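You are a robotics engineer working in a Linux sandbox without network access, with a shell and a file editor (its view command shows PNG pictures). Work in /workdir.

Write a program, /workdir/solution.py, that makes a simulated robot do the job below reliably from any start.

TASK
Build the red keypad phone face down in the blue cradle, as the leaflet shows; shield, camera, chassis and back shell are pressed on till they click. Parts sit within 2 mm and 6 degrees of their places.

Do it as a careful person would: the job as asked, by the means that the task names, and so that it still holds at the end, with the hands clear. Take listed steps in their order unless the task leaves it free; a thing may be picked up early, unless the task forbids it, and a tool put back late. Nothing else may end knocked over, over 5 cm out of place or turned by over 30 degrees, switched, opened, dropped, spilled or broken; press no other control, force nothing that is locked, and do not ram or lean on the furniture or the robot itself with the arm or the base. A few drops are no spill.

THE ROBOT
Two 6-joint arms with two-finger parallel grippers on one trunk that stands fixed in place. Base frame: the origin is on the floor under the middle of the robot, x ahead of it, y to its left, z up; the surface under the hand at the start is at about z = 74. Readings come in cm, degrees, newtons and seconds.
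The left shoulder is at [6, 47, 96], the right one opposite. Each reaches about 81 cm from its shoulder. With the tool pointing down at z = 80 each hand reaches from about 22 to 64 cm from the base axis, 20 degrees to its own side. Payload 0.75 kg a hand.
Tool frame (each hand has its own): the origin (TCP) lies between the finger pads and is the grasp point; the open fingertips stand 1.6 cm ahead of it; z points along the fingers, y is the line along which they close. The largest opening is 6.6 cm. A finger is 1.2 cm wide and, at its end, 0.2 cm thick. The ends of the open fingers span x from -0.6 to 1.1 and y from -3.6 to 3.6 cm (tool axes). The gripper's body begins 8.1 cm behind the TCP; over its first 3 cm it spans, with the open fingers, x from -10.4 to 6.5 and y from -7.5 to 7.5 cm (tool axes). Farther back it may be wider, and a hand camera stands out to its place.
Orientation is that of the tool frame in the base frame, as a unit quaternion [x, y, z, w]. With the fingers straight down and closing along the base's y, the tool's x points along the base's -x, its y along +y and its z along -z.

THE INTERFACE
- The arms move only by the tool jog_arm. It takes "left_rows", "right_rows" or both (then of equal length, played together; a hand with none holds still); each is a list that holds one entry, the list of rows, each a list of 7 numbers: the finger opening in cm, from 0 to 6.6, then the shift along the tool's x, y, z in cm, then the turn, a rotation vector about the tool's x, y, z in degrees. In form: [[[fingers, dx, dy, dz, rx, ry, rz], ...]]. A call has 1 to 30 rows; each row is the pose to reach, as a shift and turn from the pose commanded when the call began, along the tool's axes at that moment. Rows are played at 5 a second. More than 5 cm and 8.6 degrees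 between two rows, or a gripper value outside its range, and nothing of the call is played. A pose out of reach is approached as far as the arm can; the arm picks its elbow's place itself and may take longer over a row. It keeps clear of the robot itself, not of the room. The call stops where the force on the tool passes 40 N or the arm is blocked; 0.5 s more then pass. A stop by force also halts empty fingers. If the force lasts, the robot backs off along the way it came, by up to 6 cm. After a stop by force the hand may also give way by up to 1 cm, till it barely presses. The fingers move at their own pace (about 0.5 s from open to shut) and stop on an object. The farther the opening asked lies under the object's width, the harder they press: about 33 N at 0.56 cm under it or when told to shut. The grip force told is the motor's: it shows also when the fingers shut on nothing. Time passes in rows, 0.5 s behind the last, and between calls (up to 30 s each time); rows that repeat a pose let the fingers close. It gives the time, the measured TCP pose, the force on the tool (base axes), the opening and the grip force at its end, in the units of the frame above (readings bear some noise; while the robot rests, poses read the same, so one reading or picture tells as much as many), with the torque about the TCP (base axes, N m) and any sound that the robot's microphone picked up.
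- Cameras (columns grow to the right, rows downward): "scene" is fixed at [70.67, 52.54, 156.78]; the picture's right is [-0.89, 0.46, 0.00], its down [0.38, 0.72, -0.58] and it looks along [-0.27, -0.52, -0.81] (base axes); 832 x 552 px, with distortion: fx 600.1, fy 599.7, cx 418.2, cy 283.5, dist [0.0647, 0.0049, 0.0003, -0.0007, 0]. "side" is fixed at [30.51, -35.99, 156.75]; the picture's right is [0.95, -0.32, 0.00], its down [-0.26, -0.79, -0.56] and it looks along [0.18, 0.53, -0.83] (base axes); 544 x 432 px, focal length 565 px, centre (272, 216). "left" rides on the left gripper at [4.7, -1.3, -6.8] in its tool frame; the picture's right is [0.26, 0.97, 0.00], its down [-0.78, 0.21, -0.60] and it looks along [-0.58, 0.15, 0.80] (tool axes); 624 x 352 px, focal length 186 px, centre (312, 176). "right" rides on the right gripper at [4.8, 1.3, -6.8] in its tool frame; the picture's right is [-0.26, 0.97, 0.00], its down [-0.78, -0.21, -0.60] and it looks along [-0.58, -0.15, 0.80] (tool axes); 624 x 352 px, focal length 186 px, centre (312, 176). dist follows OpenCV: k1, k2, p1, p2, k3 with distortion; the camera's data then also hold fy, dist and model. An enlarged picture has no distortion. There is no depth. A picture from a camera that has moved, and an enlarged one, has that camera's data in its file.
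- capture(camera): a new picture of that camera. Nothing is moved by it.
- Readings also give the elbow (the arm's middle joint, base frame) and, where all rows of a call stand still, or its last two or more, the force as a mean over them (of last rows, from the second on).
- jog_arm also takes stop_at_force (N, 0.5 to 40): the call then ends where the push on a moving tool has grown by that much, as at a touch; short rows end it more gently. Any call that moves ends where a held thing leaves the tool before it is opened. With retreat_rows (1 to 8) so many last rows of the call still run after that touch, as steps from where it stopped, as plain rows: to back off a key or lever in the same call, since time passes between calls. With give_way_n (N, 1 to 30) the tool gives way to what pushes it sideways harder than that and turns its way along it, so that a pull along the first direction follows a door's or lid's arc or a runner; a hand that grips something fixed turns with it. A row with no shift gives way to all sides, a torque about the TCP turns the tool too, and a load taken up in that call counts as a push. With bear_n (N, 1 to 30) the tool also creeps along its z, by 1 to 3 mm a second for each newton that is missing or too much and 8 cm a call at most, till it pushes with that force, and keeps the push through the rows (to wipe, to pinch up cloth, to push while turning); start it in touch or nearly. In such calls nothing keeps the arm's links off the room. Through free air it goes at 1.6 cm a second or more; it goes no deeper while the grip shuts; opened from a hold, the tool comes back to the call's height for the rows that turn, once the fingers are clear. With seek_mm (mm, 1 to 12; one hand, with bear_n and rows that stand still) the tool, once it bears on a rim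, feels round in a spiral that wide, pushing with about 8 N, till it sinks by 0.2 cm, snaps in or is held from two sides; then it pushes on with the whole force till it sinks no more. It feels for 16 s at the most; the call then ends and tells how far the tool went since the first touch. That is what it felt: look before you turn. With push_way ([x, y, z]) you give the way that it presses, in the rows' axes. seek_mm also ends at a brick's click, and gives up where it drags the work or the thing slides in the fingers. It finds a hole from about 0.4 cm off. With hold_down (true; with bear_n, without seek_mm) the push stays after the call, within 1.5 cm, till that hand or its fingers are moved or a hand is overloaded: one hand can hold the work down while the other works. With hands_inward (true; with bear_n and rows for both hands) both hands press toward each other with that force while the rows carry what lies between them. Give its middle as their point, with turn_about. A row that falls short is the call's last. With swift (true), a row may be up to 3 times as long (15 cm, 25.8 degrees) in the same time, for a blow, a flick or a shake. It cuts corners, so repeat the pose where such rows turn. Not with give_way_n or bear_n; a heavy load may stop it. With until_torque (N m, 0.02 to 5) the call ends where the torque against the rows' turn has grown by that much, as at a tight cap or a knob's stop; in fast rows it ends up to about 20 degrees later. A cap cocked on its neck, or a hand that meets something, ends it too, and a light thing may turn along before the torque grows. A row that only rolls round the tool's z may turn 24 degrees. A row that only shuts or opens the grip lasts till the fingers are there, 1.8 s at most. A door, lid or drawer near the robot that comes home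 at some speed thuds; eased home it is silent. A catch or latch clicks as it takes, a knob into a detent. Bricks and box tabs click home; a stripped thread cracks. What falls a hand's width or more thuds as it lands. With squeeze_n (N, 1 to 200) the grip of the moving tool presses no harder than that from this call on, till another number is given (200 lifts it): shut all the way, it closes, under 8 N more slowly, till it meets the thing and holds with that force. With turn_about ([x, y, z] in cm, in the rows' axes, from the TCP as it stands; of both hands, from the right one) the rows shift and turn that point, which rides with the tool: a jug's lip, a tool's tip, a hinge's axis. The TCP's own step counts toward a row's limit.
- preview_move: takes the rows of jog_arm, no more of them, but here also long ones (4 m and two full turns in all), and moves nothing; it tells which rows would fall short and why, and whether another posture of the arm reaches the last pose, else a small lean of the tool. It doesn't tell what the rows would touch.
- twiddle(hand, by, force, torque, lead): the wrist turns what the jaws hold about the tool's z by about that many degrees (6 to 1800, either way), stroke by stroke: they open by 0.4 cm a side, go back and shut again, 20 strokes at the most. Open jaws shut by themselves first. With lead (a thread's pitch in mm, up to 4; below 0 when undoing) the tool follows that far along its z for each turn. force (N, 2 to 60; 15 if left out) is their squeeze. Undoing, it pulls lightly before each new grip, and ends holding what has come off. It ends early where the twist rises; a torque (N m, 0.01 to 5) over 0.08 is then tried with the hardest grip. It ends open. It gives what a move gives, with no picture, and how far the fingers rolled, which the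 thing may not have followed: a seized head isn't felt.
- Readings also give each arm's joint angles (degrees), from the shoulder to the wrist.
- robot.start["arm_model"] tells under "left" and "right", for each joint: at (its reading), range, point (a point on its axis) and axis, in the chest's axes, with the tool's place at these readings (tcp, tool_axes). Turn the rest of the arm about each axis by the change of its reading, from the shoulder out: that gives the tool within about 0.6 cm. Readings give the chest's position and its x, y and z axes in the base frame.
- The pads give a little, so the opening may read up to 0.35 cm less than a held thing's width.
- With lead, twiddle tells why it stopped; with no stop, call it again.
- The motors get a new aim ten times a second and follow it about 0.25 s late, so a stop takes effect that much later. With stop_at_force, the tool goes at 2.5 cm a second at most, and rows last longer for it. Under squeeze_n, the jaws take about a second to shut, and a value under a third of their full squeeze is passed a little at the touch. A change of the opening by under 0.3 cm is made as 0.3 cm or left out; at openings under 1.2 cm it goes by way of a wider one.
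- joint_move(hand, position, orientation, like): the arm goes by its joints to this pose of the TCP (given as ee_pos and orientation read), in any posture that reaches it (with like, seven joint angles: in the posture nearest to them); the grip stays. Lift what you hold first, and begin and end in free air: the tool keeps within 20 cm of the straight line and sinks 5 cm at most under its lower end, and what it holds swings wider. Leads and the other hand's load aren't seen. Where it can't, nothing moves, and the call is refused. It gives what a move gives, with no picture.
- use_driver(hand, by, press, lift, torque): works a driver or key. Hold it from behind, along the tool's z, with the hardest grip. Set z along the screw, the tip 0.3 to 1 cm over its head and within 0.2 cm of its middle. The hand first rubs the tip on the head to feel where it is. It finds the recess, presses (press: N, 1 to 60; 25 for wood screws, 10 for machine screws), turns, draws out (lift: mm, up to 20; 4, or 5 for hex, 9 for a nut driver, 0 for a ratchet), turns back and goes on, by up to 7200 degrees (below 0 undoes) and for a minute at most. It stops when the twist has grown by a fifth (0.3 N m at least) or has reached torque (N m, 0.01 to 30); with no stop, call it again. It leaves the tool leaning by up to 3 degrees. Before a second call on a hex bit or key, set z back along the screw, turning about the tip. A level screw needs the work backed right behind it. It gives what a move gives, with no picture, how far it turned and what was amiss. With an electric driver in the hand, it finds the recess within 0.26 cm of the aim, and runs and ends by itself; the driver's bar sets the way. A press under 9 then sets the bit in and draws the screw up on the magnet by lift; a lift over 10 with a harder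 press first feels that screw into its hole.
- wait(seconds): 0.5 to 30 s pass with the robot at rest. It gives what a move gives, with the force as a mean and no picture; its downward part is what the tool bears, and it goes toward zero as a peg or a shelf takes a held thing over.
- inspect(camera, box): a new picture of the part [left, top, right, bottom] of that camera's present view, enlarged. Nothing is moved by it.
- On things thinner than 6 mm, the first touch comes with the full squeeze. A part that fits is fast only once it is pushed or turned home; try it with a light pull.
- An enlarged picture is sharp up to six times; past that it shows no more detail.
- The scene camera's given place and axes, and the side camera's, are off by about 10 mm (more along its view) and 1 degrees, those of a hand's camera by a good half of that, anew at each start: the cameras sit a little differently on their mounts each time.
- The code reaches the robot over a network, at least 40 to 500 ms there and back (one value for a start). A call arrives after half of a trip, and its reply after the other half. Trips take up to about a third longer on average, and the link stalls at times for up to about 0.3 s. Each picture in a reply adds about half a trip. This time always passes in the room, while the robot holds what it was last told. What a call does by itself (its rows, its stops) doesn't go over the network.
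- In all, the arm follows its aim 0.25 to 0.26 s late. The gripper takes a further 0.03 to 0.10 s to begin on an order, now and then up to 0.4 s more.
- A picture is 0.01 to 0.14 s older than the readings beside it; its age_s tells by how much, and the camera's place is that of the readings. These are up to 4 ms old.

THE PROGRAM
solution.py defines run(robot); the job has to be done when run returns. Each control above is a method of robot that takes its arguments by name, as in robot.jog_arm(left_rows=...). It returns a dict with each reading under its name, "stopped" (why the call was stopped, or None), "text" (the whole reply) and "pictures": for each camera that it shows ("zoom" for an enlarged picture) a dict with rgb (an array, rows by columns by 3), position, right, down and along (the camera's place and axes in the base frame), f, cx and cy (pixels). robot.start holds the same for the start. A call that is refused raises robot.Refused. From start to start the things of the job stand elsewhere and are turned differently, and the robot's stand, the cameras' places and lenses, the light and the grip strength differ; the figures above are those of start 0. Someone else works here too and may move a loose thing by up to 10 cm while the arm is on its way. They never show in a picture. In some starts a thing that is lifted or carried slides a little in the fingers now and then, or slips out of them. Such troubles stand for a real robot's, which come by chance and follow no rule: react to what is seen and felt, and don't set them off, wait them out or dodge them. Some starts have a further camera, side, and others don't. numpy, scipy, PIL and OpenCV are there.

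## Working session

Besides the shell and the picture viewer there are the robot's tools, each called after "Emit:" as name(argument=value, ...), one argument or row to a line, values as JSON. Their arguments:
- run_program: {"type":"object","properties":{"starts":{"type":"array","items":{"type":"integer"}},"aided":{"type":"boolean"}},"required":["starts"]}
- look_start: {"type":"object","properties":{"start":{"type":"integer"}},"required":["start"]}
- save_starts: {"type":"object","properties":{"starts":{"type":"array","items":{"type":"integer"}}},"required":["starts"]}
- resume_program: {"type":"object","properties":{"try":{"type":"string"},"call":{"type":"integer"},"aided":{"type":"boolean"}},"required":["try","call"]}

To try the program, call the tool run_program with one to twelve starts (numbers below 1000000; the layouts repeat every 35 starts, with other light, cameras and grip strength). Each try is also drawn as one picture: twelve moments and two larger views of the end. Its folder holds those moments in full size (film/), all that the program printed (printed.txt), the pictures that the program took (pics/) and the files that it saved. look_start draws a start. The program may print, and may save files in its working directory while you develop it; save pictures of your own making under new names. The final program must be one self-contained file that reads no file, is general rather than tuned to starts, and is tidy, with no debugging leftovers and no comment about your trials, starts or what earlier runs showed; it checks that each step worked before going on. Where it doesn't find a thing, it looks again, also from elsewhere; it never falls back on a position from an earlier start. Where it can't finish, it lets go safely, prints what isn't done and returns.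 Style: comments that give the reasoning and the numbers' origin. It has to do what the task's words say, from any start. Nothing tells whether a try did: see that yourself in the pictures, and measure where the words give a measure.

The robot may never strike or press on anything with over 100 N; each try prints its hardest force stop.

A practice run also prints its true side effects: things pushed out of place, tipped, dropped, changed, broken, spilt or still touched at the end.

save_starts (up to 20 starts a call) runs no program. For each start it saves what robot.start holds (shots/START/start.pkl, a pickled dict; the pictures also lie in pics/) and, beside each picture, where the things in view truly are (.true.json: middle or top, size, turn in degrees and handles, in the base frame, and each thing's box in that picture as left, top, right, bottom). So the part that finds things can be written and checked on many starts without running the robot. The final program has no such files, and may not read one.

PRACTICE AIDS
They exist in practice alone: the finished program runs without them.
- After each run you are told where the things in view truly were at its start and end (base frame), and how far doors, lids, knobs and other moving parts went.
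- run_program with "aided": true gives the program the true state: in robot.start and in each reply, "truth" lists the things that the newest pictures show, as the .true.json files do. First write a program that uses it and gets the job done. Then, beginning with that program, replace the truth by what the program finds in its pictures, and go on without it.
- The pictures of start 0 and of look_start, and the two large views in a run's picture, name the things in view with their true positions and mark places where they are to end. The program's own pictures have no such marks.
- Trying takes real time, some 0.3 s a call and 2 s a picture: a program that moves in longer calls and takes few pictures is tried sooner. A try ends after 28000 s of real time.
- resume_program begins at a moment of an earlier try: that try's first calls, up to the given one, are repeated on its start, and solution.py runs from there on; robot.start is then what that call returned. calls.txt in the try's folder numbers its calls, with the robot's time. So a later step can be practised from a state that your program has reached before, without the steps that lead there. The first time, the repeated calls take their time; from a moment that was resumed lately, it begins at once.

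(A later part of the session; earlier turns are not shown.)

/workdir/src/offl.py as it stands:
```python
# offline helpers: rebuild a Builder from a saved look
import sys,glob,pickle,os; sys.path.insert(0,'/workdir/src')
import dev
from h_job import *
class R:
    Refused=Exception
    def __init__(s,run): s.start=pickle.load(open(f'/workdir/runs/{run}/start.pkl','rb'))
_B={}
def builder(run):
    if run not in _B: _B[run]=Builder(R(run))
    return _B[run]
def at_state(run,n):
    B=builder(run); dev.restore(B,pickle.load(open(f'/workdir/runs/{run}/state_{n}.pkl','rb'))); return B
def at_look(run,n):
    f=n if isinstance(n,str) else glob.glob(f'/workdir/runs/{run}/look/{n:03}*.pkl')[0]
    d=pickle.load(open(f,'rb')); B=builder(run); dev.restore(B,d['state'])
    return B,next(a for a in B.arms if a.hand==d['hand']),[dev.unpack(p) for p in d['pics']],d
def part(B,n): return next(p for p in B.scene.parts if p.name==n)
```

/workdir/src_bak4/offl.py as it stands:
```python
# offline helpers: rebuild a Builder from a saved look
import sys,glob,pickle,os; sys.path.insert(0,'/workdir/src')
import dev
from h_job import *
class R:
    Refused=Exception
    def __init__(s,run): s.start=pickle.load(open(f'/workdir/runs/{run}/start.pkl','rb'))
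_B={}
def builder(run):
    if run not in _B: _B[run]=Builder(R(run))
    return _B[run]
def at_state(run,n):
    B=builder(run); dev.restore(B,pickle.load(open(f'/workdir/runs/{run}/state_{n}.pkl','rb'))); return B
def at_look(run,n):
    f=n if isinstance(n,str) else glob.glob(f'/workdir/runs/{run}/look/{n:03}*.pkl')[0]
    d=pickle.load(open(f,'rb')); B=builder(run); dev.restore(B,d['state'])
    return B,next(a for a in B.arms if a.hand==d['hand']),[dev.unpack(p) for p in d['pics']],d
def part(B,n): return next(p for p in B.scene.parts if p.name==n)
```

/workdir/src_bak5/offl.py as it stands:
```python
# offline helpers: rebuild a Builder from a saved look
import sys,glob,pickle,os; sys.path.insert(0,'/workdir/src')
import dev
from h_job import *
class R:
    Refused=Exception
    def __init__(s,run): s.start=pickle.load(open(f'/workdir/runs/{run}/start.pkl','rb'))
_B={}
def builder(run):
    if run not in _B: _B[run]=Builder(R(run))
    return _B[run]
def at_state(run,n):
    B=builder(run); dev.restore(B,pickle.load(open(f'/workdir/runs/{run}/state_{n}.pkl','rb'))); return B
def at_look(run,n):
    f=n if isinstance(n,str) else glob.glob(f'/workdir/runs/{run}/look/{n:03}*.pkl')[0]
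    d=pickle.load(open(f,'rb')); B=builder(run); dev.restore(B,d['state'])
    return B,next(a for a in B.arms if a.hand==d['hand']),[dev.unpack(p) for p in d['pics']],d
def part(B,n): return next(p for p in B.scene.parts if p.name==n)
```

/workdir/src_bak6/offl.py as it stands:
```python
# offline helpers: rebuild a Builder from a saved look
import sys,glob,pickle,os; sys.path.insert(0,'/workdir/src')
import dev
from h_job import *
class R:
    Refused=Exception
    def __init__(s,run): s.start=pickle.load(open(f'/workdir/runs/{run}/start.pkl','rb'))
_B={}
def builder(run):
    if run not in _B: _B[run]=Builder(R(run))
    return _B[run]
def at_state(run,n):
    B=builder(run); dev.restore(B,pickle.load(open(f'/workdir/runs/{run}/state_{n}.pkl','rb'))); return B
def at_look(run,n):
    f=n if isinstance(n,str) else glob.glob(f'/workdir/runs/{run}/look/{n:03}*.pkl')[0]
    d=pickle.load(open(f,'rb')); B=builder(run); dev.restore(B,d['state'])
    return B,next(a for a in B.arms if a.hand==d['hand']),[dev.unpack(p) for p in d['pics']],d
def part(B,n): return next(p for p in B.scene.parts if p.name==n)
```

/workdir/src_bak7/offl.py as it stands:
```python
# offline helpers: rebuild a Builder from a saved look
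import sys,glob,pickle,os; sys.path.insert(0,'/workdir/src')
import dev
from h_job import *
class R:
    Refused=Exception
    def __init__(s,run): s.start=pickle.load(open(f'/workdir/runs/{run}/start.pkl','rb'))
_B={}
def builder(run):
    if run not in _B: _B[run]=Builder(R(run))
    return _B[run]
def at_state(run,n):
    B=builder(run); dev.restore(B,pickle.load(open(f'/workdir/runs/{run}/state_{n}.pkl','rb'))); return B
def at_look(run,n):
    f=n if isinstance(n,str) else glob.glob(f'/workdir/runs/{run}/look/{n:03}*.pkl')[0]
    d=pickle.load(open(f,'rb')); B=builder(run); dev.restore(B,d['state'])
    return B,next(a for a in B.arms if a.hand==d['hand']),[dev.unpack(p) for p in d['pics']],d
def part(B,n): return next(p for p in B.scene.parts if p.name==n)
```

```bash
cd /workdir; cat src/f_scene.py
```

```text
from e_space import *

# ---------------------------------------------------------------- the scene


def misfit(seen, expected, slack):
    """How badly seen tones fit the expected ones, up to 4 (a different thing). Shade can darken anything."""
    off = seen - expected
    bright = off[..., 0] / np.where(off[..., 0] < 0, slack[..., 0] + 0.15, 0.7 * slack[..., 0])
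    # Glare and the camera's tone curve change the strength of a tint more than its hue.
    power = expected[..., 1] ** 2 + expected[..., 2] ** 2
    paler = (off[..., 1] * expected[..., 1] + off[..., 2] * expected[..., 2]) ** 2 / (power + 1.2)
    return np.minimum(0.5 * bright ** 2 + 0.5 * (off[..., 1] ** 2 + off[..., 2] ** 2 - paler) / slack[..., 1] ** 2, 4)


def weigh(offsets, matches, expected, deviation):
    """Blend the candidates of each edge near its expected offset: the offset, and how sure it is."""
    weights = matches * np.exp(-0.5 * ((offsets - expected[:, None]) / np.reshape(deviation, (-1, 1))) ** 2)
    total = weights.sum(1)
    return (weights * offsets).sum(1) / np.maximum(total, 1e-9), total / (total + 0.15)


def track(views, T, doubt, reaches):
    """Fit a pose that carries the camera to the edges of things that stay put, seeking them within fewer pixels each
    round. views(T) lists the Edges to be expected. Gives the share of them found, the pose and its covariance."""
    start, prior = T, np.linalg.inv(doubt)
    for reach in reaches:
        batches = [(-edges.leverage(T[:3, 3]), *edges.search(reach), edges.weight) for edges in views(T)]
        slopes, offsets, matches, trust = map(np.concatenate, zip(*batches))
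        # Where several edges compete, a point would only hold the fit back.
        clear = trust * (matches[:, 0] / (matches.sum(1) + 1e-9)) ** 2
        step = np.zeros(6)
        for width in np.geomspace(0.7 * reach, max(0.9, reach / 5), 8):
            targets, sure = weigh(offsets, matches, slopes @ step, width)
            weighted = slopes.T * (sure * clear / (3 * width ** 2))
            covariance = np.linalg.inv(prior + weighted @ slopes)
            step = covariance @ (weighted @ targets - prior @ difference(T, start))
        T = nudged(T, step)
    return np.sum(sure * trust) / (trust.sum() + 20), T, covariance


def on_bench(points):
    return (points[..., 0] > -24) & (points[..., 0] < 15.5) & (np.abs(points[..., 1]) < 31.5)


def in_cradle(point):
    return bool(abs(point[0]) < 7.5 and abs(point[1]) < 3.5)


class Backdrop:
    """What a picture should show of the known things, set against what it does show."""

    STEP = 4

    def __init__(self, picture, camera, things, cast):
        self.picture, self.camera = picture, camera
        shape = picture.size[::-1] // self.STEP
        rays = picture.rays(lattice(*map(np.arange, shape))[:, ::-1] * self.STEP + (self.STEP - 1) / 2)
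        hits = Hits(things, camera, rays)
        downward = np.maximum(-rays @ camera[2, :3], 1e-3)
        depth = np.minimum(hits.depth, camera[2, 3] / downward)
        self.points, self.expected = carry(camera, rays * depth[:, None]), hits.tones
        # The fingers are bulkier than their model toward their roots.
        fingers = (hits.paint == PAINT_NAMES.index("finger")).reshape(shape).astype(np.uint8)
        roots = cv2.dilate(fingers * (depth.reshape(shape) < 5), np.ones((11, 11), np.uint8))
        self.open = (fingers | roots).ravel() == 0
        self.usable = self.open & on_bench(self.points)
        coarse = tones(cv2.resize(picture.soft, shape[::-1], interpolation=cv2.INTER_AREA)).reshape(-1, 3)
        # Exposure and colour cast are the common offset of all tones. An enlargement shows too little to tell it.
        self.cast = np.median((coarse - hits.tones)[self.usable], 0) if picture.whole and self.usable.any() else cast
        self.seen = tones(picture.soft) - np.float32(self.cast)
        layers = hits.tones, PAINT_SLACK[hits.paint], np.where(self.open, depth, 0), self.usable, hits.thing > 0
        expected, slack, self.depth, self.valid, self.on_part = (
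            layer.reshape(*shape, *layer.shape[1:]).repeat(self.STEP, 0).repeat(self.STEP, 1).astype(np.float32)
            for layer in layers)
        # The model's edges may lie a few pixels off, so the best of the nearby tones counts.
        moves = [(0, 0), (0, 3), (0, -3), (3, 0), (-3, 0)]
        misfits = [misfit(self.seen, np.roll(expected, move, (0, 1)), np.roll(slack, move, (0, 1))) for move in moves]
        self.strange = np.min(misfits, 0)
        # Parts bear print and small fittings that their models leave out, so a mismatch on them says less.
        self.layers = np.dstack([self.seen, self.strange * (1 - 0.45 * self.on_part)])

    def _lookup(self, image, pixels):
        pixels = pixels.astype(np.float32)
        return cv2.remap(image, pixels[..., 0], pixels[..., 1], cv2.INTER_LINEAR)

    def spots(self, part):
        """Places where something of the part's colours and size lies that the model doesn't explain, best first."""
        shares = np.bincount(part.paints, part.areas * (1 + 2 * (part.normals[:, 2] > 0.9)))
        paints = np.flatnonzero(shares > 0.05 * shares.sum())
        fits = np.min([misfit(self.seen, PAINT_TONES[k], PAINT_SLACK[k]) for k in paints], 0)
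        gain = np.maximum(self.strange - fits, 0) * self.valid * (1 - 0.7 * self.on_part)
        across = np.sqrt(part.size[0] * part.size[1]) * self.picture.f / np.percentile(self.depth[self.valid > 0], 30)
        response = cv2.GaussianBlur(gain, (0, 0), 0.35 * across) - cv2.GaussianBlur(gain, (0, 0), 0.9 * across)
        highest = cv2.dilate(response, np.ones((int(across) + 1,) * 2, np.uint8))
        rows, columns = np.nonzero((response == highest) & (response > 0.1) & (self.valid > 0))
        points = carry(self.camera, self.picture.rays(np.c_[columns, rows]) * self.depth[rows, columns, None])
        return points[np.argsort(-response[rows, columns] / (1 + length(points - part.centre()) / 25))]

    def support(self, part, poses):
        """For poses of a part: how much better the picture is explained with it there, per area of the part."""
        views = inverse(self.camera) @ poses
        points = carry(views, part.points)
        normals = part.normals @ np.swapaxes(views[..., :3, :3], -1, -2)
        pixels = self.picture.pixels(points)
        found = self._lookup(self.layers, pixels)
        shown = self._lookup(self.depth, pixels) > points[..., 2] - 0.4
        expected = shaded(np.broadcast_to(part.paints, shown.shape), poses[..., 2, :3] @ part.normals.T)
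        gain = found[..., 3] - misfit(found[..., :3], expected, PAINT_SLACK[part.paints])
        # The share of the picture that each point stands for, scaled to the distance of the first pose.
        scale = points[0, :, 2].mean() ** 2 / np.maximum(points[..., 2], 5) ** 3
        areas = part.areas * np.maximum(-np.sum(normals * points, -1), 0) * scale
        return np.sum(gain * areas * shown, -1) / part.area

    def resting(self, part, spot, relief):
        """The likeliest ways for the part to lie near a spot, as (support, pose, whether it lies flat on a face)."""
        def judge(poses, flat):
            poses, margin, ledge = relief.rest(part, poses, 0.03 if flat else 0.1)
            # A part stays only where its middle is over the points that it touches, and leans only on a ledge.
            unlikely = 2 * np.clip(-0.1 - margin, 0, 0.5) + 0.7 * ((ledge < 0.1) & (not flat))
            return self.support(part, np.vstack([anchor[None], poses]))[1:] - unlikely, poses

        reach, centred = 0.12 * part.size[0] + 0.08, shift(*-part.middle)
        middle = spot + unit(self.camera[:3, 3] - spot) * part.size[2]
        anchor, count = pose(place=middle) @ centred, 400
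        slopes = DICE.uniform(10, 70, 2 * count) * min(1, 3 / part.size[0])
        askew = spin(0, slopes) @ spin(2, DICE.uniform(0, 360, 2 * count))
        kinds = [(np.eye(4), True, 0), (spin(0, 180), True, 0.25 if part.small else 0.6), (askew, False, 0.15)]
        if part.small:
            kinds.append((spin(0, 90) @ spin(2, 90 * DICE.integers(4, size=count)), True, 0.15))
        found = []
        for attitude, flat, oddness in kinds:
            draws = max(count, np.size(attitude) // 16)
            places = pose(place=middle + DICE.normal(0, reach, (draws, 3)))
            seeds = places @ spin(2, DICE.uniform(0, 360, draws)) @ attitude @ centred
            if not flat and not part.small:
                # A large part leans only a little, and so looks much like one of the flat poses found so far.
                steps = DICE.normal(0, 1, (2, count, 6)) * [0.4, 0.4, 0, 10, 10, 6]
                seeds = np.vstack([nudged(T, some, carry(T, part.middle)) for (_, T, _), some in zip(found, steps)])
            values, seeds = judge(seeds, flat)
            for _ in range(2):
                seed = seeds[values.argmax()]
                doubt = spread(reach / 2, reach / 2, 0, [0 if flat else min(10, 25 / part.size[0])] * 2, 10)
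                about = carry(seed, part.middle)
                step, value = climb(lambda steps: judge(nudged(seed, steps, about), flat)[0],
                                    np.zeros(6), doubt, 6, 120)
                found.append((value - oddness, judge(nudged(seed, step[None], about), flat)[1][0], flat))
                values[length(difference(seeds, seed)[:, 3:]) < 60] = -9
        return sorted(found, key=lambda entry: -entry[0])


class Scene:
    """Where the parts are, kept up to date from the hand cameras."""

    # Between two looks a part near the hand may have been nudged; this also lets the nearest view outweigh older ones.
    DRIFT = spread(0.03, 0.03, 0.005, 0.1, 0.1, 0.4)
    LYING = spread(0.1, 0.1, 0.015, 0.3, 0.3, 3)
    LOOSE = spread(0.1, 0.1, 0.1, 5, 5, 5)

    def __init__(self):
        self.bench, self.parts = kit()
        self.shares, self.evidence, self.agreement = {}, {}, 0

    def things(self, *but):
        return [self.bench] + [part for part in self.parts if part.known and part.grip is None and part not in but]

    def assume_seated(self, part):
        part.pose, part.known, part.spread = part.twin(part.goal(), part.pose), True, self.LYING / 4

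    def snapshot(self):
        return self.shares, self.evidence, [(part.pose, part.grip, part.spread) for part in self.parts]

    def restore(self, snapshot):
        self.shares, self.evidence, states = snapshot
        for part, state in zip(self.parts, states):
            part.pose, part.grip, part.spread = state

    def backdrop(self, arm, picture, tool, *but):
        riders = [thing for thing in arm.riders(tool) if thing not in but]
        backdrop = Backdrop(picture, tool @ arm.mount, self.things(*but) + riders, arm.cast)
        arm.cast = backdrop.cast
        return backdrop

    def align(self, arm, picture, doubt, tries):
        """The tool's rough pose and its covariance, from the best of fits that start within the doubt about it."""
        things, reach = self.things(), np.sqrt(np.diag(doubt)[:3].max()) * picture.f / 8

        def views(tool):
            return [Edges(picture, tool @ arm.mount, things + arm.riders(tool), range(len(things)))]

        starts = DICE.multivariate_normal(np.zeros(6), 0.6 * doubt, tries) * (np.arange(tries) > 0)[:, None]
        reaches = [pixels for pixels in (30, 22, 15, 10, 6, 3) if pixels < 4 * reach + 7]
        fits = [track(views, start, doubt, reaches) for start in nudged(arm.tool, starts)]
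        _, tool, covariance = max(fits, key=lambda fit: fit[0])
        return tool, 4 * covariance

    def fit(self, arm, pictures, tool, doubt):
        """Fit the tool's pose and the parts' poses to the edges in pictures from one place; the first is a whole view.
        Notes for each thing in view what share of its edges was found, and returns the tool's pose."""
        things = self.things() + arm.riders(tool)
        used = [k for k, thing in enumerate(things) if thing not in arm.fingers]
        # What lies under a cover that has clicked shows too little of itself to be followed.
        free = [thing for thing in things if isinstance(thing, Part)]
        free = free[max((k for k, part in enumerate(free) if part.fitted and part.clicks and part.covers), default=0):]
        column = {thing: slice(7 * k + 6, 7 * k + 12) for k, thing in enumerate(free)}
        covariance = np.zeros((7 * len(free) + 6,) * 2)
        covariance[:6, :6] = doubt
        for part in free:
            # Little shows of what lies under a held cover, and the cover's own edges must not draw it along.
            near = length(part.centre() - tool[:3, 3]) < 6 + part.size[0] / 2
            near &= part is arm.held or not (arm.held and arm.held.covers)
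            covariance[column[part], column[part]] = part.spread + self.DRIFT * (1 if near else 0.05)
            # Blur and shade change a part's seeming size by some 0.2 mm, which must not be taken for distance.
            covariance[column[part].stop, column[part].stop] = (0.025 / part.size[:2].mean()) ** 2
        prior, gone = np.linalg.inv(covariance), np.zeros(len(covariance))
        # The arm creeps a little between the pictures.
        creeps = [inverse(arm.tool) @ arm.tool_at(picture.joints) for picture in pictures]
        for count in (1, len(pictures), len(pictures)):
            batches = []
            for picture, creep in zip(pictures[:count], creeps):
                arm.riders(tool @ creep)
                edges = Edges(picture, tool @ creep @ arm.mount, things, used)
                slopes = np.zeros((len(edges.thing), len(prior)))
                slopes[:, :6] = -edges.leverage(tool[:3, 3])
                for part in free:
                    own = edges.thing == things.index(part)
                    slopes[own, column[part]] = edges.leverage(part.pose[:3, 3])[own]
                    slopes[own, column[part].stop] = np.sum(edges.gain[own] * (edges.world[own] - part.centre()), 1)
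                    slopes[own, :6] *= part is not arm.held
                deviation = np.clip(np.sqrt(np.sum(slopes @ covariance * slopes, 1)), 1.2, 9)
                offsets, matches = edges.search(int(2.5 * deviation.max(initial=1)))
                batches.append((slopes, offsets, matches, deviation, edges.weight, edges.thing))
            slopes, offsets, matches, deviation, trust, owner = map(np.concatenate, zip(*batches))
            step = np.zeros(len(prior))
            for narrowing in np.linspace(1, 0, 6):
                width = deviation ** narrowing
                targets, sure = weigh(offsets, matches, slopes @ step, width)
                # Neighbouring points share their errors, so each counts as a third.
                weighted = slopes.T * (sure * trust / (3 * width ** 2))
                covariance = np.linalg.inv(prior + weighted @ slopes)
                step = covariance @ (weighted @ targets - prior @ gone)
            gone += step
            gone[12::7] = 0
            arm.riders(tool)
            for part in free:
                part.pose = nudged(part.pose, step[column[part]])
            if arm.held:
                arm.held.grip = inverse(tool) @ arm.held.pose
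            tool = nudged(tool, step[:6])
            posterior, covariance = covariance, 4 * covariance
        arm.riders(tool)
        for part in free:
            part.spread = posterior[column[part], column[part]]
        totals, hits = (np.bincount(owner, weights, len(things)) for weights in (trust, trust * sure))
        self.shares = {thing: hit / total for thing, hit, total in zip(things, hits, totals) if total > 8}
        self.evidence = dict(zip(things, hits - 0.7 * (totals - hits)))
        still = [thing is not arm.held for thing in things]
        self.agreement = hits @ still / (totals @ still + 10)
        return tool

    def look(self, arm, point=None, across=None):
        """Take the whole view and, if wanted, an enlargement at a point of the scene; update the arm and the parts."""
        pictures = [arm.picture()]
        if point is not None:
            pictures.append(arm.picture(carry(inverse(arm.tool), point), across))
        before, doubt = self.snapshot(), arm.tool_spread()
        # A right fit finds 0.5 to 0.9 of the expected edges. One at the low end stands only after a wider search,
        # and a poor one only if even that search comes back to where the joints say the tool is.
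        for wider, tries, enough in ((0, 1 + int(5 * np.sqrt(doubt[0, 0])), 0.55), (1, 20, 0.45)):
            widened = doubt + wider * spread(np.ones(3), np.full(3, 2))
            tool = self.fit(arm, pictures, *self.align(arm, pictures[0], widened, tries))
            off = difference(tool, arm.tool)
            if self.agreement > (0.25 if wider and length(off[:3]) < 0.2 and length(off[3:]) < 0.6 else enough):
                arm.learn(tool)
                return pictures
            self.restore(before)
        return None

    def refind(self, arm, part, pictures):
        """Search close by for a part that has settled, or slid in the fingers, farther than its edges can be followed.
        The result stands only if clearly more of the part's edges are found with it."""
        tool, before, share, evidence = arm.tool, self.snapshot(), self.shares.get(part, 0), self.evidence[part]
        backdrop, about = self.backdrop(arm, pictures[-1], tool, part), part.centre()
        doubt = np.r_[np.full(3, 0.2), np.full(3, min(12, 25 / part.size[0]))]
        if part is arm.held:
            about, doubt = carry(tool, TIP), np.array([0.25, 0.02, 0.25, 1, 12, 1])
        axes = np.kron(np.eye(2), tool[:3, :3] if part is arm.held else np.eye(3))

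        def merit(steps):
            poses = np.vstack([part.pose[None], nudged(part.pose, steps @ axes.T, about)])
            return backdrop.support(part, poses)[1:] - 0.03 * length(steps / doubt) ** 2

        part.pose = nudged(part.pose, axes @ climb(merit, np.zeros(6), spread(doubt), 9)[0], about)
        if part is arm.held:
            part.grip = inverse(tool) @ part.pose
        part.spread = self.LOOSE / 2
        self.fit(arm, pictures, tool, arm.tool_spread())
        if self.shares.get(part, 0) < share + 0.08 or self.evidence[part] < evidence:
            self.restore(before)

    def settle(self, arm, part, pictures, level, floating=False):
        """Try whether a part lies as level and as high as another pose. The dark gaps and shadows round a small part
        can make it seem larger, and so nearer and askew; the plain reading stands unless the pictures deny it."""
        before, share = self.snapshot(), self.shares.get(part, 0)
        eye, seen = carry(inverse(level) @ arm.tool, arm.mount[:3, 3]), inverse(level) @ part.pose
        top = carry(seen, part.high * UP)
        top = eye + (top - eye) * (part.high[2] - eye[2]) / (top[2] - eye[2])
        part.pose, part.spread = level @ shift(top[0], top[1], 0) @ spin(2, heading(seen)), self.LYING
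        self.fit(arm, pictures, arm.tool, arm.tool_spread())
        if self.shares.get(part, 0) < (0.5 if floating else max(share - (0.02 if part.covers else 0.08), 0.45)):
            self.restore(before)

    def orient(self, arm, part, pictures, like):
        """Once a part's outline is placed, its small marks tell its ends and its faces apart. If they don't, or if
        it has been fitted, it is taken to be turned as in another pose, or else upright."""
        turns = spin(2, np.arange(0, 360, 90 if np.ptp(part.size[:2]) < 0.25 * part.size[0] else 180))
        turns = np.vstack([turns, spin(0, 180) @ turns]) if part.small else turns
        ways = part.pose @ pose(place=part.middle) @ turns @ pose(place=-part.middle)
        merits = self.backdrop(arm, pictures[-1], arm.tool, part).support(part, ways)
        alike = np.sum(ways[:, :3, :3] * like[:3, :3], (1, 2))
        best = np.argmax(merits + 0.025 * alike + part.fitted * (alike > 2.9) + 0.03 * ways[:, 2, 2])
        part.pose = part.twin(ways[best], like)
        if best:
            part.spread = part.spread + self.LYING
            self.fit(arm, pictures, arm.tool, arm.tool_spread())

    def review(self, arm, part, pictures, like=None):
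        """Weigh the readings of a lying part that its edges alone leave open."""
        self.orient(arm, part, pictures, part.pose if like is None else like)
        if length(part.pose[:3, 3] - part.goal()[:3, 3]) < 0.6 and tilt(part.pose) < 30:
            self.settle(arm, part, pictures, part.goal())
        elif part.small and tilt(part.pose) < 20:
            level = pose(place=part.pose[:3, 3]) @ spin(2, heading(part.pose))
            relief = Relief(self.things(part), -0.05)
            (rests, level), (_, margin), _ = relief.rest(part, np.array([part.pose, level]), 0.03)
            if margin > 0 and (tilt(part.pose) > 1 or abs((part.pose - level)[2, 3]) > 0.03):
                self.settle(arm, part, pictures, level, (part.pose - rests)[2, 3] > 0.1)

    def guesses(self, backdrop, part, spot, relief):
        """The poses worth a close check for a part near a spot, as (pose, whether it lies flat), best first."""
        found = backdrop.resting(part, spot, relief)[:1]
        if found[0][0] > 0.3 and not part.small:
            # The spot may have been anywhere on a large part.
            found += backdrop.resting(part, carry(found[0][1], part.middle), relief)[:1]
        if in_cradle(spot):
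            # The relief knows no holes and no sloping rims, and the crowded phone lends a part much less support.
            # Glare can take all of it, but a large part's edges still tell.
            own = np.array([part.pose, part.twin(part.goal(), part.pose)])
            found += zip(backdrop.support(part, own) + part.covers, own, (False, True))
        found = [entry for entry in found if entry[0] > (0.12 if in_cradle(entry[1][:3, 3]) else 0.8)]
        return [entry[1:] for entry in sorted(found, key=lambda entry: -entry[0])[:1 + 2 * in_cradle(spot)]]

    def find(self, arm, part, whole):
        """Search a whole view for a part that is not where it was thought to be, and check each candidate closely."""
        before, part.known, tool = part.pose, False, arm.tool_at(whole.joints)
        relief, spots = Relief(self.things(), -0.05), list(self.backdrop(arm, whole, tool).spots(part)[:3])
        if in_cradle(part.centre()) and whole.inside(whole.pixels(carry(inverse(tool @ arm.mount), part.centre())), 40):
            spots.insert(0, part.centre())
        for spot in spots:
            pictures = [whole, arm.picture(carry(inverse(arm.tool), spot), 2 + 1.3 * part.size[0])]
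            for guess, flat in self.guesses(self.backdrop(arm, pictures[1], arm.tool), part, spot, relief):
                state = self.snapshot()
                part.pose, part.known = guess, True
                for _ in range(2):
                    part.spread = self.LYING if flat else self.LOOSE
                    self.fit(arm, pictures, arm.tool, arm.tool_spread())
                if self.shares.get(part, 0) < 0.6 and not flat:
                    self.refind(arm, part, pictures)
                self.review(arm, part, pictures, before)
                if self.shares.get(part, 0) > 0.5:
                    return True
                self.restore(state)
                part.known = False
        return False


def calibrate_mount(arm):
    """Find how the camera sits on the gripper, from pictures of the fingers at three openings."""
    shots = []
    for opening in (1.5, 4.0, OPEN):
        arm.grip(opening, 1)
        shots += [(arm.gap, picture) for picture in (arm.picture(), arm.picture(TIP, 2 + opening / 2))]
    stated, doubt = arm.read_mount, spread(np.full(3, 0.7), np.full(3, 0.5))

    def views(some):
        def edges(mount):
            for arm.gap, picture in some:
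                yield Edges(picture, mount, arm.riders(np.eye(4)), [0, 1], 4)
        return edges

    # The camera is off most along its view, so the fit starts from several places on that line.
    starts = stated @ shift(0, 0, np.array([0, -0.8, 0.8, -1.8, 1.8]))
    rough = max((track(views(shots[::2]), start, doubt, (24, 10, 4)) for start in starts), key=lambda fit: fit[0])[1]
    share, arm.mount, _ = track(views(shots), rough, doubt, (8, 3))
    return share
```

```bash
cd /workdir; cat src/dev.py; cat /tmp/cr.py; cat src/head.txt; cat build.py
```

```text
# dev wrapper: logging, overlays, snapshots, resume
import os
os.environ['OPENBLAS_NUM_THREADS']='1'; os.environ['OMP_NUM_THREADS']='1'
import sys,time,pickle,traceback,functools,json,glob,re
import h_job,f_scene,d_arm,g_plan
from h_job import *
cv2.setNumThreads(1)
np.set_printoptions(precision=2,suppress=True,linewidth=220)
NAMES={'front housing':'housing','display module':'display','rubber keypad':'keypad','earpiece capsule':'earpiece','blue microphone':'microphone','green main board':'board','processor shield':'shield','camera module':'camera','brass buzzer motor':'buzzer','grey chassis':'chassis','round loudspeaker':'loudspeaker','white torch lamp':'lamp','yellow battery':'battery','red back shell':'shell'}
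class G: f=None; calls=0; t=0; n=0; B=None; depth=0; truth={}; stops=[]
def log(*a):
    if G.f: print(f'[{G.calls} {G.t:.0f}]'+' '*G.depth,*a,file=G.f,flush=True)
def wrapped(d,p=360): return (d+p/2)%p-p/2
def fmt(T): return f'({T[0,3]:.2f} {T[1,3]:.2f} {T[2,3]:.2f} h{heading(T):.1f} t{tilt(T):.1f})'
class Proxy:
    def __init__(s,r): s._r=r; s.start=r.start; s.Refused=r.Refused
    def __getattr__(s,n):
        f=getattr(s._r,n)
        def g(**k):
            r=G.reply=f(**k); G.calls+=1; G.t=r.get('t',G.t)
            if r.get('stopped'): log('STOPPED',r['stopped']); G.stops.append(G.calls)
            extra=[l for l in r['text'].split('\n') if not re.match(r'(t:|left_|right_|chest|left joints|right joints|truth)',l)] if n not in('capture','inspect') else []
            extra=[l for l in extra if not l.startswith('stop')]
            if extra: log('TEXT',' | '.join(extra)[:400])
            for t in r.get('truth') or []:
                if isinstance(t,dict) and t.get('name') in NAMES: G.truth[NAMES[t['name']]]=t
            return r
        return g
def state(B):
    return dict(parts=[(p.pose,p.grip,p.spread,p.known) for p in B.scene.parts],active=B.active and B.active.hand,
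        fitted=[p.name for p in B.scene.parts if p.fitted],misc=(B.taken_from,B.hold_seen),
        arms=[{**{k:v for k,v in vars(a).items() if k not in('robot','fingers','held','reply','whole','other')},'held':a.held and a.held.name} for a in B.arms])
def restore(B,st):
    P={p.name:p for p in B.scene.parts}
    for p,s in zip(B.scene.parts,st['parts']): p.pose,p.grip,p.spread,p.known=s
    for a,s in zip(B.arms,st['arms']): vars(a).update({k:v for k,v in s.items() if k!='band'}); a.held=P.get(s['held'])
    B.active=next((a for a in B.arms if a.hand==st['active']),None); [setattr(p,'fitted',p.name in st['fitted']) for p in B.scene.parts]; B.taken_from,B.hold_seen=st.get('misc',(None,False))
def overlay(S,arm,pic,tool):
    tool=tool@inverse(arm.tool)@arm.tool_at(pic.joints); things=S.things()+arm.riders(tool)
    E=Edges(pic,tool@arm.mount,things,range(len(things)),spacing=5); im=(255*(pic.rgb[...,::-1]/255.)**0.7).astype(np.uint8).copy()
    if len(E.thing):
        off,m=E.search(3); w=weigh(off,m,np.zeros(len(m)),1.2)[1]
        for p,x in zip(E.pixel,w): cv2.circle(im,tuple(int(16*v) for v in p),12,(0,255,0) if x>.5 else (255,0,255),-1,cv2.LINE_AA,4)
    return im
def pack(p):
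    return dict(png=cv2.imencode('.jpg',p.rgb,[cv2.IMWRITE_JPEG_QUALITY,98,cv2.IMWRITE_JPEG_SAMPLING_FACTOR,cv2.IMWRITE_JPEG_SAMPLING_FACTOR_444])[1],f=p.f,centre=p.centre,read_pose=p.read_pose,joints=p.joints)
def unpack(d):
    T=d['read_pose']; p=Picture(dict(rgb=cv2.imdecode(d['png'],1),f=d['f'],cx=d['centre'][0]+.5,cy=d['centre'][1]+.5,right=T[:3,0],down=T[:3,1],along=T[:3,2],position=T[:3,3]),d['f']<200); p.joints=d['joints']; return p
def wrap(cls,name,before=None,after=None,indent=True):
    f=getattr(cls,name)
    @functools.wraps(f)
    def g(*a,**k):
        c=before(*a,**k) if before else None; G.depth+=indent
        try: r=f(*a,**k)
        finally: G.depth-=indent
        if after: after(c,r,*a,**k)
        return r
    setattr(cls,name,g)
def install():
    def fit_b(S,arm,pics,tool,doubt,*a): return state(G.B),arm.held and arm.held.grip
    def fit_a(c,r,S,arm,pics,tool,doubt,*a):
        if sys._getframe(2).f_code.co_name=='refind' and S.shares.get(sys._getframe(2).f_locals['part'],0)<sys._getframe(2).f_locals['share']+0.08: return
        G.n+=1; near=[p for p in S.parts if p in S.shares and length(p.centre()-r[:3,3])<7]
        log(f'fit#{G.n} {arm.hand[0]} agr{S.agreement:.2f} inn',difference(r,arm.tool),' '.join(f'{p.name[:5]}{S.shares[p]:.2f}' for p in near),*(('grip',difference(arm.held.grip,c[1])) if arm.held else ()))
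        im=np.hstack([overlay(S,arm,p,r) for p in pics]); arm.riders(r)
        cv2.imwrite(f'look/{G.n:03}.jpg',cv2.putText(im,str(G.n),(4,16),0,.55,(0,255,255)),[cv2.IMWRITE_JPEG_QUALITY,88])
        pickle.dump(dict(state=c[0],hand=arm.hand,pics=[pack(p) for p in pics],tool=tool,doubt=doubt,out=r),open(f'look/{G.n:03}.pkl','wb'))
    wrap(Scene,'fit',fit_b,fit_a)
    def rest_a(c,r,bd,part,spot,relief):
        log('resting',part.name,spot,' '.join(f'{v:.2f}{fmt(T)}' for v,T,_ in r[:3]))
        G.n+=1; pickle.dump(dict(state=state(G.B),hand=G.B.active.hand,pics=[pack(bd.picture)],part=part.name,spot=spot),open(f'look/{G.n:03}r.pkl','wb'))
    wrap(Backdrop,'resting',None,rest_a)
    wrap(Scene,'find',None,lambda c,r,S,arm,p,w,*a: log('find',p.name,r,fmt(p.pose)))
    wrap(Scene,'refind',lambda S,a,p,*x: p.pose,lambda c,r,S,a,p,*x: log('refind',p.name,difference(p.pose,c)) if c is not p.pose else None)
    wrap(Scene,'settle',lambda S,a,p,*x: (p.pose,S.shares.get(p,0)),lambda c,r,S,a,p,*x: log('settle',p.name,'was',difference(c[0],p.twin(p.goal(),c[0])),f'{c[1]:.2f}','kept' if c[0] is p.pose else f'now {S.shares.get(p,0):.2f}'))
    wrap(h_job,'calibrate_mount',None,lambda c,r,arm: log('mount',round(r,2),difference(arm.mount,arm.read_mount)))
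    wrap(Builder,'hunt',lambda B,p,*x: log('hunt',p.name))
    def pick_b(B,arm,p,g):
        pickle.dump(state(B),open(f'state_{G.calls}.pkl','wb')); t=p.pose@g; log('PICK',p.name,fmt(p.pose),arm.hand,f'lean{180-tilt(t):.0f} camlow{t[2,0]<0} room{float(arm.room(t)):.1f} tip',carry(g,TIP),f'z{carry(g,TIP_CORNERS)[:,2].min():.2f} w{grip_width(p,g):.2f}')
    wrap(Builder,'pick',pick_b,lambda c,r,B,arm,p,g: log('picked',bool(arm.held),p.known,'gap',arm.gap,*(('vs plan',difference(inverse(p.grip),g)) if arm.held else ())))
    def put_b(B,arm,place,precise):
        p=arm.held; log('PUT',p.name,fmt(place()),precise,f'room{float(arm.room(place()@inverse(p.grip))):.1f}'); return p
    def put_a(p,r,B,arm,place,precise): log('put done' if not arm.held else 'put REPLAN',precise,p.known,fmt(p.pose),'off',difference(p.pose,p.twin(p.goal() if precise else place(),p.pose)))
    wrap(Builder,'put',put_b,put_a)
    a0=Builder.aim
    def aim(B,arm,place,planned):
        try: r=a0(B,arm,place,planned)
        except Stopped: log('put REPLAN',difference(arm.held.grip,planned),B.hold_seen); raise
        log('aim',difference(arm.held.pose,arm.held.twin(place(),arm.held.pose)),'raised',round((r@arm.held.grip)[2,3]-place()[2,3],2)); return r
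    Builder.aim=aim
    wrap(Builder,'check',None,lambda c,r,B,arm,p,*x: r or log('CHECK FAILED',p.name,B.scene.shares.get(p)))
    wrap(Scene,'look',None,lambda c,r,S,*x: r or log('LOOK FAILED'),False)
    wrap(Scene,'orient',lambda S,a,p,*x: p.pose,lambda c,r,S,a,p,*x: log('ORIENT',p.name,fmt(c),'->',fmt(p.pose)) if length(difference(p.twin(p.pose,c),c)[3:])>30 else None)
    wrap(Builder,'confirm',lambda B,ps: log('confirm'),lambda c,r,B,ps: log('confirmed',r is None,r and r.name,*[f'{p.name}:{B.scene.shares.get(p,0):.2f}{p.offset()[:3]}' for p in ps]))
    wrap(Builder,'refit',lambda B,p: log('REFIT',p.name,p.known,p.offset()),lambda c,r,B,p: log('refitted',p.name,p.offset()))
    f0=Builder.land
    def land(*a): r=f0(*a); log('land' if r else 'land CAUGHT',carry(a[0].tool,TIP)-carry(a[1],TIP)); return r
    Builder.land=staticmethod(land)
    wrap(Builder,'press',lambda B,p: (pickle.dump(state(B),open(f'state_{G.calls}.pkl','wb')),log('PRESS',p.name)),lambda c,r,B,p: log('pressed',[a.snaps for a in B.arms],'off',difference(p.pose,p.twin(p.goal(),p.pose))))
    wrap(Arm,'edge',lambda a,goal,*x,**k: goal-carry(a.tool,TIP),lambda c,r,a,goal,*x,**k: log('edge want',c,'miss',carry(a.tool,TIP)-goal,'F',G.reply[a.hand+'_ft_force']))
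    wrap(Arm,'straight',None,lambda c,r,a,T,*x,**k: log('straight miss',difference(a.tool,T),'band',a.band_offset))
    wrap(Arm,'grip',lambda a,*x,**k: carry(a.tool,TIP),lambda c,r,a,o,*x,**k: log('grip',round(float(o),2),'gap',a.gap,'force',G.reply[a.hand+'_grasp_force'],'moved',carry(a.tool,TIP)-c))
    def jog_a(c,r,a,cmds,**k):
        if sys._getframe(2).f_code.co_name=='bear_down': log('bear tip',carry(a.tool,TIP),'F',G.reply[a.hand+'_ft_force'])
        pickle.dump(dict(call=G.calls,hand=a.hand,t=G.t,before=c[0],cmd0=a.linkage.backward(c[1]),band=c[2],cmds=a.linkage.backward(cmds),after=a.joints,ok=r,opt=k,why=sys._getframe(2).f_code.co_name,F=G.reply[a.hand+'_ft_force'],held=a.held and a.held.name),G.moves); G.moves.flush()
    G.moves=open('moves.pkl','wb'); wrap(Arm,'jog',lambda a,*x,**k:(a.joints,a.command,a.band_offset.copy()),jog_a,False)
    def part_b(B,p):
        log('=====',p.name); pickle.dump(state(B),open(f'state_{G.calls}.pkl','wb'))
    wrap(Builder,'fit',part_b)
    wrap(Builder,'survey',None,lambda c,r,B: compare(B))
def main(robot,script,resume=None):
    os.makedirs('look',exist_ok=True); G.f=open('log.txt','w'); install(); t0=time.time()
    P=Proxy(robot)
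    if resume: P.start=pickle.load(open(os.path.dirname(resume)+'/start.pkl','rb'))
    pickle.dump(dict(P.start),open('start.pkl','wb'))
    B=G.B=Builder(P)
    if resume:
        restore(B,pickle.load(open(resume,'rb'))); G.calls=int(re.findall(r'state_(\d+)',resume)[0])
    try: script(B)
    except Exception: print(''.join(traceback.format_exc().splitlines(True)[-5:])[-500:]); log(traceback.format_exc())
    pickle.dump(state(B),open(f'state_{G.calls}.pkl','wb'))
    print(f'calls {G.calls} t {G.t:.0f} real {time.time()-t0:.0f} cpu {time.process_time():.0f} stops {G.stops} fitted {sum(p.fitted for p in B.scene.parts)}')
def layout_truth(s):
    T={}
    for f in glob.glob(f'/workdir/shots/{s%35}/pics/*.true.json'):
        for t in json.load(open(f))['things']:
            if t['name'] in NAMES: T[NAMES[t['name']]]=t
    h=T['housing']['centre']; o=np.array([min((46.5,51.5),key=lambda v:abs(v+6.5-h[0])),min((12,7,2,-3),key=lambda v:abs(v+10-h[1])),74])
    return T,o
def compare(B):
    T,o=layout_truth(int(re.findall(r'start(\d+)',os.getcwd())[0])); bad=[]
    for p in B.scene.parts:
        if p.name not in T: continue
        t=T[p.name]; d=p.centre()-(np.array(t['centre'])-o); dy=wrapped(heading(p.pose)-t['yaw']-90,p.period) if p.period else 0
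        line=f"{p.name} {p.known} d{d} yaw{dy:.0f} tilt{tilt(p.pose):.0f}/{t['tilt']}"; log(line)
        if not p.known or length(d)>.2 or abs(tilt(p.pose)-t['tilt'])>4 or abs(dy)>3: bad.append(line)
    print('survey:',bad or 'ok')
from offl import *
import re
for rd in sorted(glob.glob('runs/'+sys.argv[1])):
    run=rd.split('/')[1]; M=[]
    f=open(f'runs/{run}/moves.pkl','rb')
    while True:
        try: M.append(pickle.load(f))
        except EOFError: break
    B=builder(run); A={a.hand:a for a in B.arms}; D={'left':[],'right':[]}; seen=set()
    for l in open(f'runs/{run}/log.txt'):
        m=re.match(r'\[(\d+) .*fit#(\d+)',l)
        if not m or int(m[1]) in seen: continue
        c=int(m[1]); seen.add(c); mv=[x for x in M if x['call']==c-2]
        if not mv: continue
        d=pickle.load(open(f'runs/{run}/look/{int(m[2]):03}.pkl','rb')); a=A[d['hand']]
        if mv[0]['hand']!=d['hand']: continue
        T=a.linkage.forward(mv[0]['after']); P=d['pics'][0]['read_pose']@inverse(a.read_mount)
        E=inverse(T)@P; D[d['hand']].append(np.r_[difference(E,np.eye(4)),(P-T)[:3,3]])
    for h,v in D.items(): print(run[-3:],h[0],len(v),'tool med',np.median(v,0)[:6],'sd',1.48*np.median(np.abs(v-np.median(v,0)),0)[:6],'base',np.median(v,0)[6:],'mount',A[h].read_mount[:3,3])
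"""Builds the red keypad phone face down in the blue cradle, in the order of the leaflet.

The joints' readings are off by several degrees, while the pockets leave half a millimetre. So everything is measured
with the hand cameras: models of the bench, the parts and the fingers are fitted to the edges in the pictures, and each
such fit also teaches the arm its own errors. A part is picked up, looked at in the fingers, lowered into its place by
small steps, and looked at again. Where one hold can't do that, the part is laid down and taken afresh. The four push
fits are pressed on with the shut fingertips till their click is heard.

The file goes from the bottom up: geometry, models, vision, arm, parts and free space, scene, planning, and the job.
"""
# writes the self-contained solution.py from src/[a-h]_*.py
import glob,re,ast,builtins,sys
doc=open('/workdir/src/head.txt').read()
body=[]
for f in sorted(glob.glob('/workdir/src/[a-h]_*.py')):
    body.append(re.sub(r'^from [a-h]_\w+ import \*\n','',open(f).read(),flags=re.M).strip('\n'))
text=doc+'\n'+'\n\n\n'.join(body)+'\n'
out=sys.argv[1] if len(sys.argv)>1 else '/workdir/solution.py'
open(out,'w').write(text)
tree=ast.parse(text)
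# unused functions, attributes and locals
words=re.findall(r'[A-Za-z_]\w*',text)
from collections import Counter
loads=Counter(n.id for n in ast.walk(tree) if isinstance(n,ast.Name) and isinstance(n.ctx,ast.Load))
loads+=Counter(n.attr for n in ast.walk(tree) if isinstance(n,ast.Attribute) and isinstance(n.ctx,ast.Load))
for n in ast.walk(tree):
    if isinstance(n,(ast.FunctionDef,ast.ClassDef)) and not loads[n.name] and n.name not in('run','__init__'): print('unused',n.name)
    if isinstance(n,ast.Attribute) and isinstance(n.ctx,ast.Store) and not loads[n.attr]: print('unused attr',n.attr,n.lineno)
    if isinstance(n,ast.FunctionDef):
        L={m.id for m in ast.walk(n) if isinstance(m,ast.Name) and isinstance(m.ctx,ast.Load)}
        for v in {m.id for m in ast.walk(n) if isinstance(m,ast.Name) and isinstance(m.ctx,ast.Store)}|{a.arg for a in n.args.args}:
            if v not in L and v not in('_','self'): print('unused local',v,n.name)
tops=Counter(n.name for n in tree.body if isinstance(n,(ast.FunctionDef,ast.ClassDef)))
for n in tree.body:
    if isinstance(n,ast.Assign):
        for m in ast.walk(n.targets[0]):
            if isinstance(m,ast.Name):
                tops[m.id]+=1
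                if not loads[m.id]: print('unused global',m.id)
print('twice:',[k for k,v in tops.items() if v>1])
defined=set(tops)|set(dir(builtins))|{n.id for n in ast.walk(tree) if isinstance(n,ast.Name) and isinstance(n.ctx,ast.Store)}|{a.arg for a in ast.walk(tree) if isinstance(a,ast.arg)}|{n.name for n in ast.walk(tree) if isinstance(n,(ast.FunctionDef,ast.ExceptHandler))}|{'np','cv2','suppress','ConvexHull','Rotation'}
print('undefined:',{n.id for n in ast.walk(tree) if isinstance(n,ast.Name)}-defined)
print(len(text.splitlines()),'lines; too long:',[k+1 for k,l in enumerate(text.splitlines()) if len(l)>120])
```

```bash
cd /workdir; ls runs/041_start108 | grep -v state_ ; sed -n 1,30p runs/041_start108/calls.txt | cut -c1-250; ls runs/041_start108/pics | head; ./py /tmp/cr.py '041*'
```

```text
calls.txt
film
film.png
log.txt
look
moves.pkl
pics
printed.txt
solution.py
start.pkl
1 1.9 s joint_move
2 4.0 s joint_move
3 6.5 s joint_move
4 8.0 s jog_arm
5 9.8 s wait
6 10.2 s capture
7 10.6 s inspect
8 12.0 s jog_arm
9 13.8 s wait
10 14.1 s capture
11 14.6 s inspect
12 16.1 s jog_arm
13 17.9 s wait
14 18.2 s capture
15 18.7 s inspect
16 19.4 s capture
17 25.5 s jog_arm
18 25.8 s capture
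19 26.7 s inspect
20 31.0 s jog_arm
21 31.3 s capture
22 32.1 s inspect
23 37.2 s jog_arm
24 37.5 s capture
25 38.2 s inspect
26 42.5 s jog_arm
27 42.9 s capture
28 43.6 s inspect
29 48.1 s jog_arm
30 48.4 s capture
000_left.json
000_left.png
000_right.json
000_right.png
000_scene.json
000_scene.png
000_side.json
000_side.png
007_right.json
007_right.png
100 l 56 tool med [-0.03  0.07  0.   -0.13  0.08  0.05] sd [0.03 0.03 0.03 0.09 0.07 0.06] base [-0.03 -0.06 -0.02] mount [ 4.74 -1.28 -6.69]
100 r 93 tool med [-0.    0.07  0.02 -0.2   0.19  0.02] sd [0.04 0.03 0.02 0.07 0.06 0.05] base [ 0.01 -0.06 -0.01] mount [ 4.78  1.24 -6.88]
103 l 158 tool med [-0.1  -0.03 -0.01  0.02  0.01  0.05] sd [0.02 0.03 0.02 0.05 0.06 0.05] base [-0.09  0.04 -0.03] mount [ 4.79 -1.25 -6.69]
103 r 83 tool med [-0.05 -0.07  0.   -0.04 -0.06  0.04] sd [0.03 0.03 0.02 0.06 0.06 0.05] base [-0.05  0.06 -0.02] mount [ 4.8   1.29 -6.87]
108 l 67 tool med [-0.1   0.05 -0.02 -0.14 -0.03  0.  ] sd [0.05 0.04 0.04 0.06 0.09 0.05] base [-0.09 -0.05 -0.02] mount [ 4.79 -1.27 -6.68]
108 r 134 tool med [-0.06  0.01 -0.01 -0.16 -0.1  -0.04] sd [0.04 0.04 0.02 0.09 0.06 0.07] base [-0.07 -0.02 -0.01] mount [ 4.8   1.28 -6.88]
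t44 l 105 tool med [-0.05  0.04 -0.01 -0.06  0.01  0.  ] sd [0.02 0.03 0.02 0.06 0.07 0.04] base [-0.06 -0.02 -0.01] mount [ 4.77 -1.27 -6.71]
t44 r 54 tool med [-0.04 -0.01 -0.02  0.01  0.03 -0.08] sd [0.04 0.03 0.02 0.05 0.08 0.05] base [-0.04  0.    0.01] mount [ 4.79  1.27 -6.84]
t47 l 88 tool med [ 0.03 -0.06 -0.02  0.1   0.02  0.06] sd [0.05 0.02 0.02 0.05 0.05 0.06] base [0.05 0.06 0.01] mount [ 4.71 -1.25 -6.66]
t47 r 50 tool med [ 0.13 -0.07  0.03  0.06  0.07 -0.02] sd [0.04 0.02 0.03 0.06 0.06 0.07] base [0.13 0.08 0.03] mount [ 4.71  1.28 -6.87]
t48 l 122 tool med [-0.07  0.1  -0.02 -0.06 -0.07  0.06] sd [0.03 0.02 0.02 0.05 0.06 0.05] base [-0.08 -0.09 -0.02] mount [ 4.73 -1.31 -6.66]
t48 r 89 tool med [-0.03  0.05  0.03 -0.08 -0.06 -0.01] sd [0.02 0.04 0.02 0.05 0.05 0.05] base [-0.02 -0.05 -0.04] mount [ 4.79  1.23 -6.9 ]
t52 l 122 tool med [-0.1   0.03 -0.01  0.07  0.19  0.11] sd [0.03 0.02 0.02 0.1  0.13 0.07] base [-0.06  0.01 -0.03] mount [ 4.81 -1.29 -6.66]
t52 r 62 tool med [-0.03 -0.02 -0.01 -0.1   0.22  0.03] sd [0.03 0.02 0.02 0.08 0.06 0.06] base [-0.04  0.01 -0.  ] mount [ 4.81  1.27 -6.86]
t61 l 103 tool med [-0.03 -0.08 -0.    0.06 -0.07  0.08] sd [0.04 0.04 0.03 0.08 0.09 0.05] base [-0.02  0.08 -0.01] mount [ 4.74 -1.22 -6.69]
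t61 r 74 tool med [ 0.02 -0.1   0.01  0.04 -0.05 -0.03] sd [0.06 0.04 0.03 0.08 0.06 0.07] base [-0.02  0.1   0.01] mount [ 4.76  1.31 -6.87]
t66 l 65 tool med [-0.07  0.04  0.01  0.06 -0.13  0.01] sd [0.03 0.03 0.02 0.06 0.06 0.06] base [-0.08 -0.01 -0.02] mount [ 4.78 -1.29 -6.7 ]
t66 r 55 tool med [-0.07  0.01  0.01 -0.06 -0.02  0.  ] sd [0.04 0.03 0.03 0.05 0.06 0.06] base [-0.07 -0.01 -0.02] mount [ 4.8   1.25 -6.88]
t90 l 62 tool med [-0.12 -0.01 -0.01  0.14 -0.13  0.01] sd [0.03 0.02 0.03 0.06 0.05 0.03] base [-0.11  0.02 -0.05] mount [ 4.8  -1.26 -6.72]
t90 r 163 tool med [-0.05 -0.02 -0.01  0.04 -0.08  0.04] sd [0.04 0.03 0.02 0.08 0.07 0.05] base [-0.06  0.01 -0.01] mount [ 4.79  1.27 -6.86]
t92 l 116 tool med [-0.07 -0.05 -0.   -0.04 -0.    0.04] sd [0.03 0.04 0.03 0.05 0.07 0.06] base [-0.05  0.06 -0.03] mount [ 4.76 -1.23 -6.7 ]
t92 r 69 tool med [ 0.   -0.08 -0.01 -0.03  0.07 -0.  ] sd [0.03 0.02 0.03 0.06 0.05 0.06] base [-0.01  0.09  0.01] mount [ 4.78  1.3  -6.85]
t97 l 89 tool med [-0.02 -0.03  0.02 -0.01  0.06 -0.01] sd [0.03 0.02 0.02 0.06 0.05 0.05] base [-0.02  0.03 -0.02] mount [ 4.76 -1.24 -6.72]
t97 r 44 tool med [ 0.01 -0.06  0.01 -0.05 -0.08 -0.02] sd [0.06 0.04 0.03 0.05 0.08 0.05] base [-0.02  0.06  0.01] mount [ 4.76  1.3  -6.84]
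```

```bash
cd /workdir; sed -n 1,60p src/c_vision.py; cat mk.py
```

```text
from a_geometry import *
from b_models import *

# ------------------------------------------------------------------ vision


def tones(rgb):
    """Log colours as (brightness, two tints). Exposure and colour cast only add a constant to them,
    and shade changes mainly the first; the tints, which are steadier, count 2.5 times."""
    mix = np.array([[1 / 3, 1 / 3, 1 / 3], [1.25, 0, -1.25], [-0.72, 1.44, -0.72]], np.float32)
    return np.log(np.asarray(rgb, np.float32) + 12) @ mix.T


PAINT_NAMES = list(PAINTS)
PAINT_TONES = tones([PAINTS[name][0] for name in PAINT_NAMES])
PAINT_SLACK = np.array([(*PAINTS[name][1:], 0.13)[:2] for name in PAINT_NAMES])


def shaded(paints, upward):
    """Expected tones of painted faces: the light comes from above, so walls look about 0.65 as bright."""
    expected = PAINT_TONES[paints]
    expected[..., 0] += 0.42 * (np.clip(upward, -0.5, 1) - 1)
    return expected


class Picture:
    def __init__(self, shot, whole=True):
        self.rgb, self.whole = shot["rgb"], whole
        self.f, self.centre = shot["f"], np.array([shot["cx"], shot["cy"]]) - 0.5
        self.size = np.array(self.rgb.shape[1::-1])
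        axes = Rotation.from_matrix(np.c_[shot["right"], shot["down"], shot["along"]]).as_matrix()
        self.read_pose = pose(axes, shot["position"])
        self.soft = cv2.GaussianBlur(self.rgb.astype(np.float32), (0, 0), 0.7)

    def pixels(self, points):
        """Where points, given in the camera's frame, show."""
        return self.centre + self.f * points[..., :2] / np.maximum(points[..., 2:], 1e-3)

    def rays(self, pixels):
        return np.c_[(pixels - self.centre) / self.f, np.ones(len(pixels))]

    def inside(self, pixels, border=0):
        return np.all((pixels >= border) & (pixels <= self.size - 1 - border), -1)

    def colours(self, pixels):
        pixels = pixels.astype(np.float32)
        if not pixels.size:
            return np.zeros(pixels.shape[:-1] + (3,), np.float32)
        return cv2.remap(self.soft, pixels[..., 0], pixels[..., 1], cv2.INTER_LINEAR, borderMode=cv2.BORDER_REPLICATE)


class Hits:
    """What rays from the camera meet first: depth, thing, solid, paint and the face's normal."""

    def __init__(self, things, camera, rays):
        n = len(rays)
        self.depth, self.normal = np.full(n, np.inf), np.tile(UP, (n, 1))
        self.thing, self.solid = np.full(n, -1), np.full(n, -1)
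        self.paint = np.full(n, PAINT_NAMES.index("table"))
        directions = unit(rays)
# usage: mk.py  -> dev stub, whole job;  mk.py part,part,... [state.pkl]  -> dev stub that fits these parts only
import sys,os
if len(sys.argv)==1:
    body='''    try: B.build()
    except dev.Trouble as t: print('TROUBLE',t); dev.log('TROUBLE',t)
    B.insist(B.finish)'''; r=None
else:
    names=sys.argv[1].split(','); r=os.path.abspath(sys.argv[2]) if len(sys.argv)>2 else None
    body=f'''    if {r is None}: B.survey()
    for p in B.scene.parts:
        if p.name in {names}: B.fit(p); p.fitted=True
    B.insist(B.finish)'''
open('/workdir/solution.py','w').write(f'''import sys; sys.path.insert(0,'/workdir/src')
import dev
def script(B):
{body}
def run(robot): dev.main(robot,script,{r!r})
''')
```

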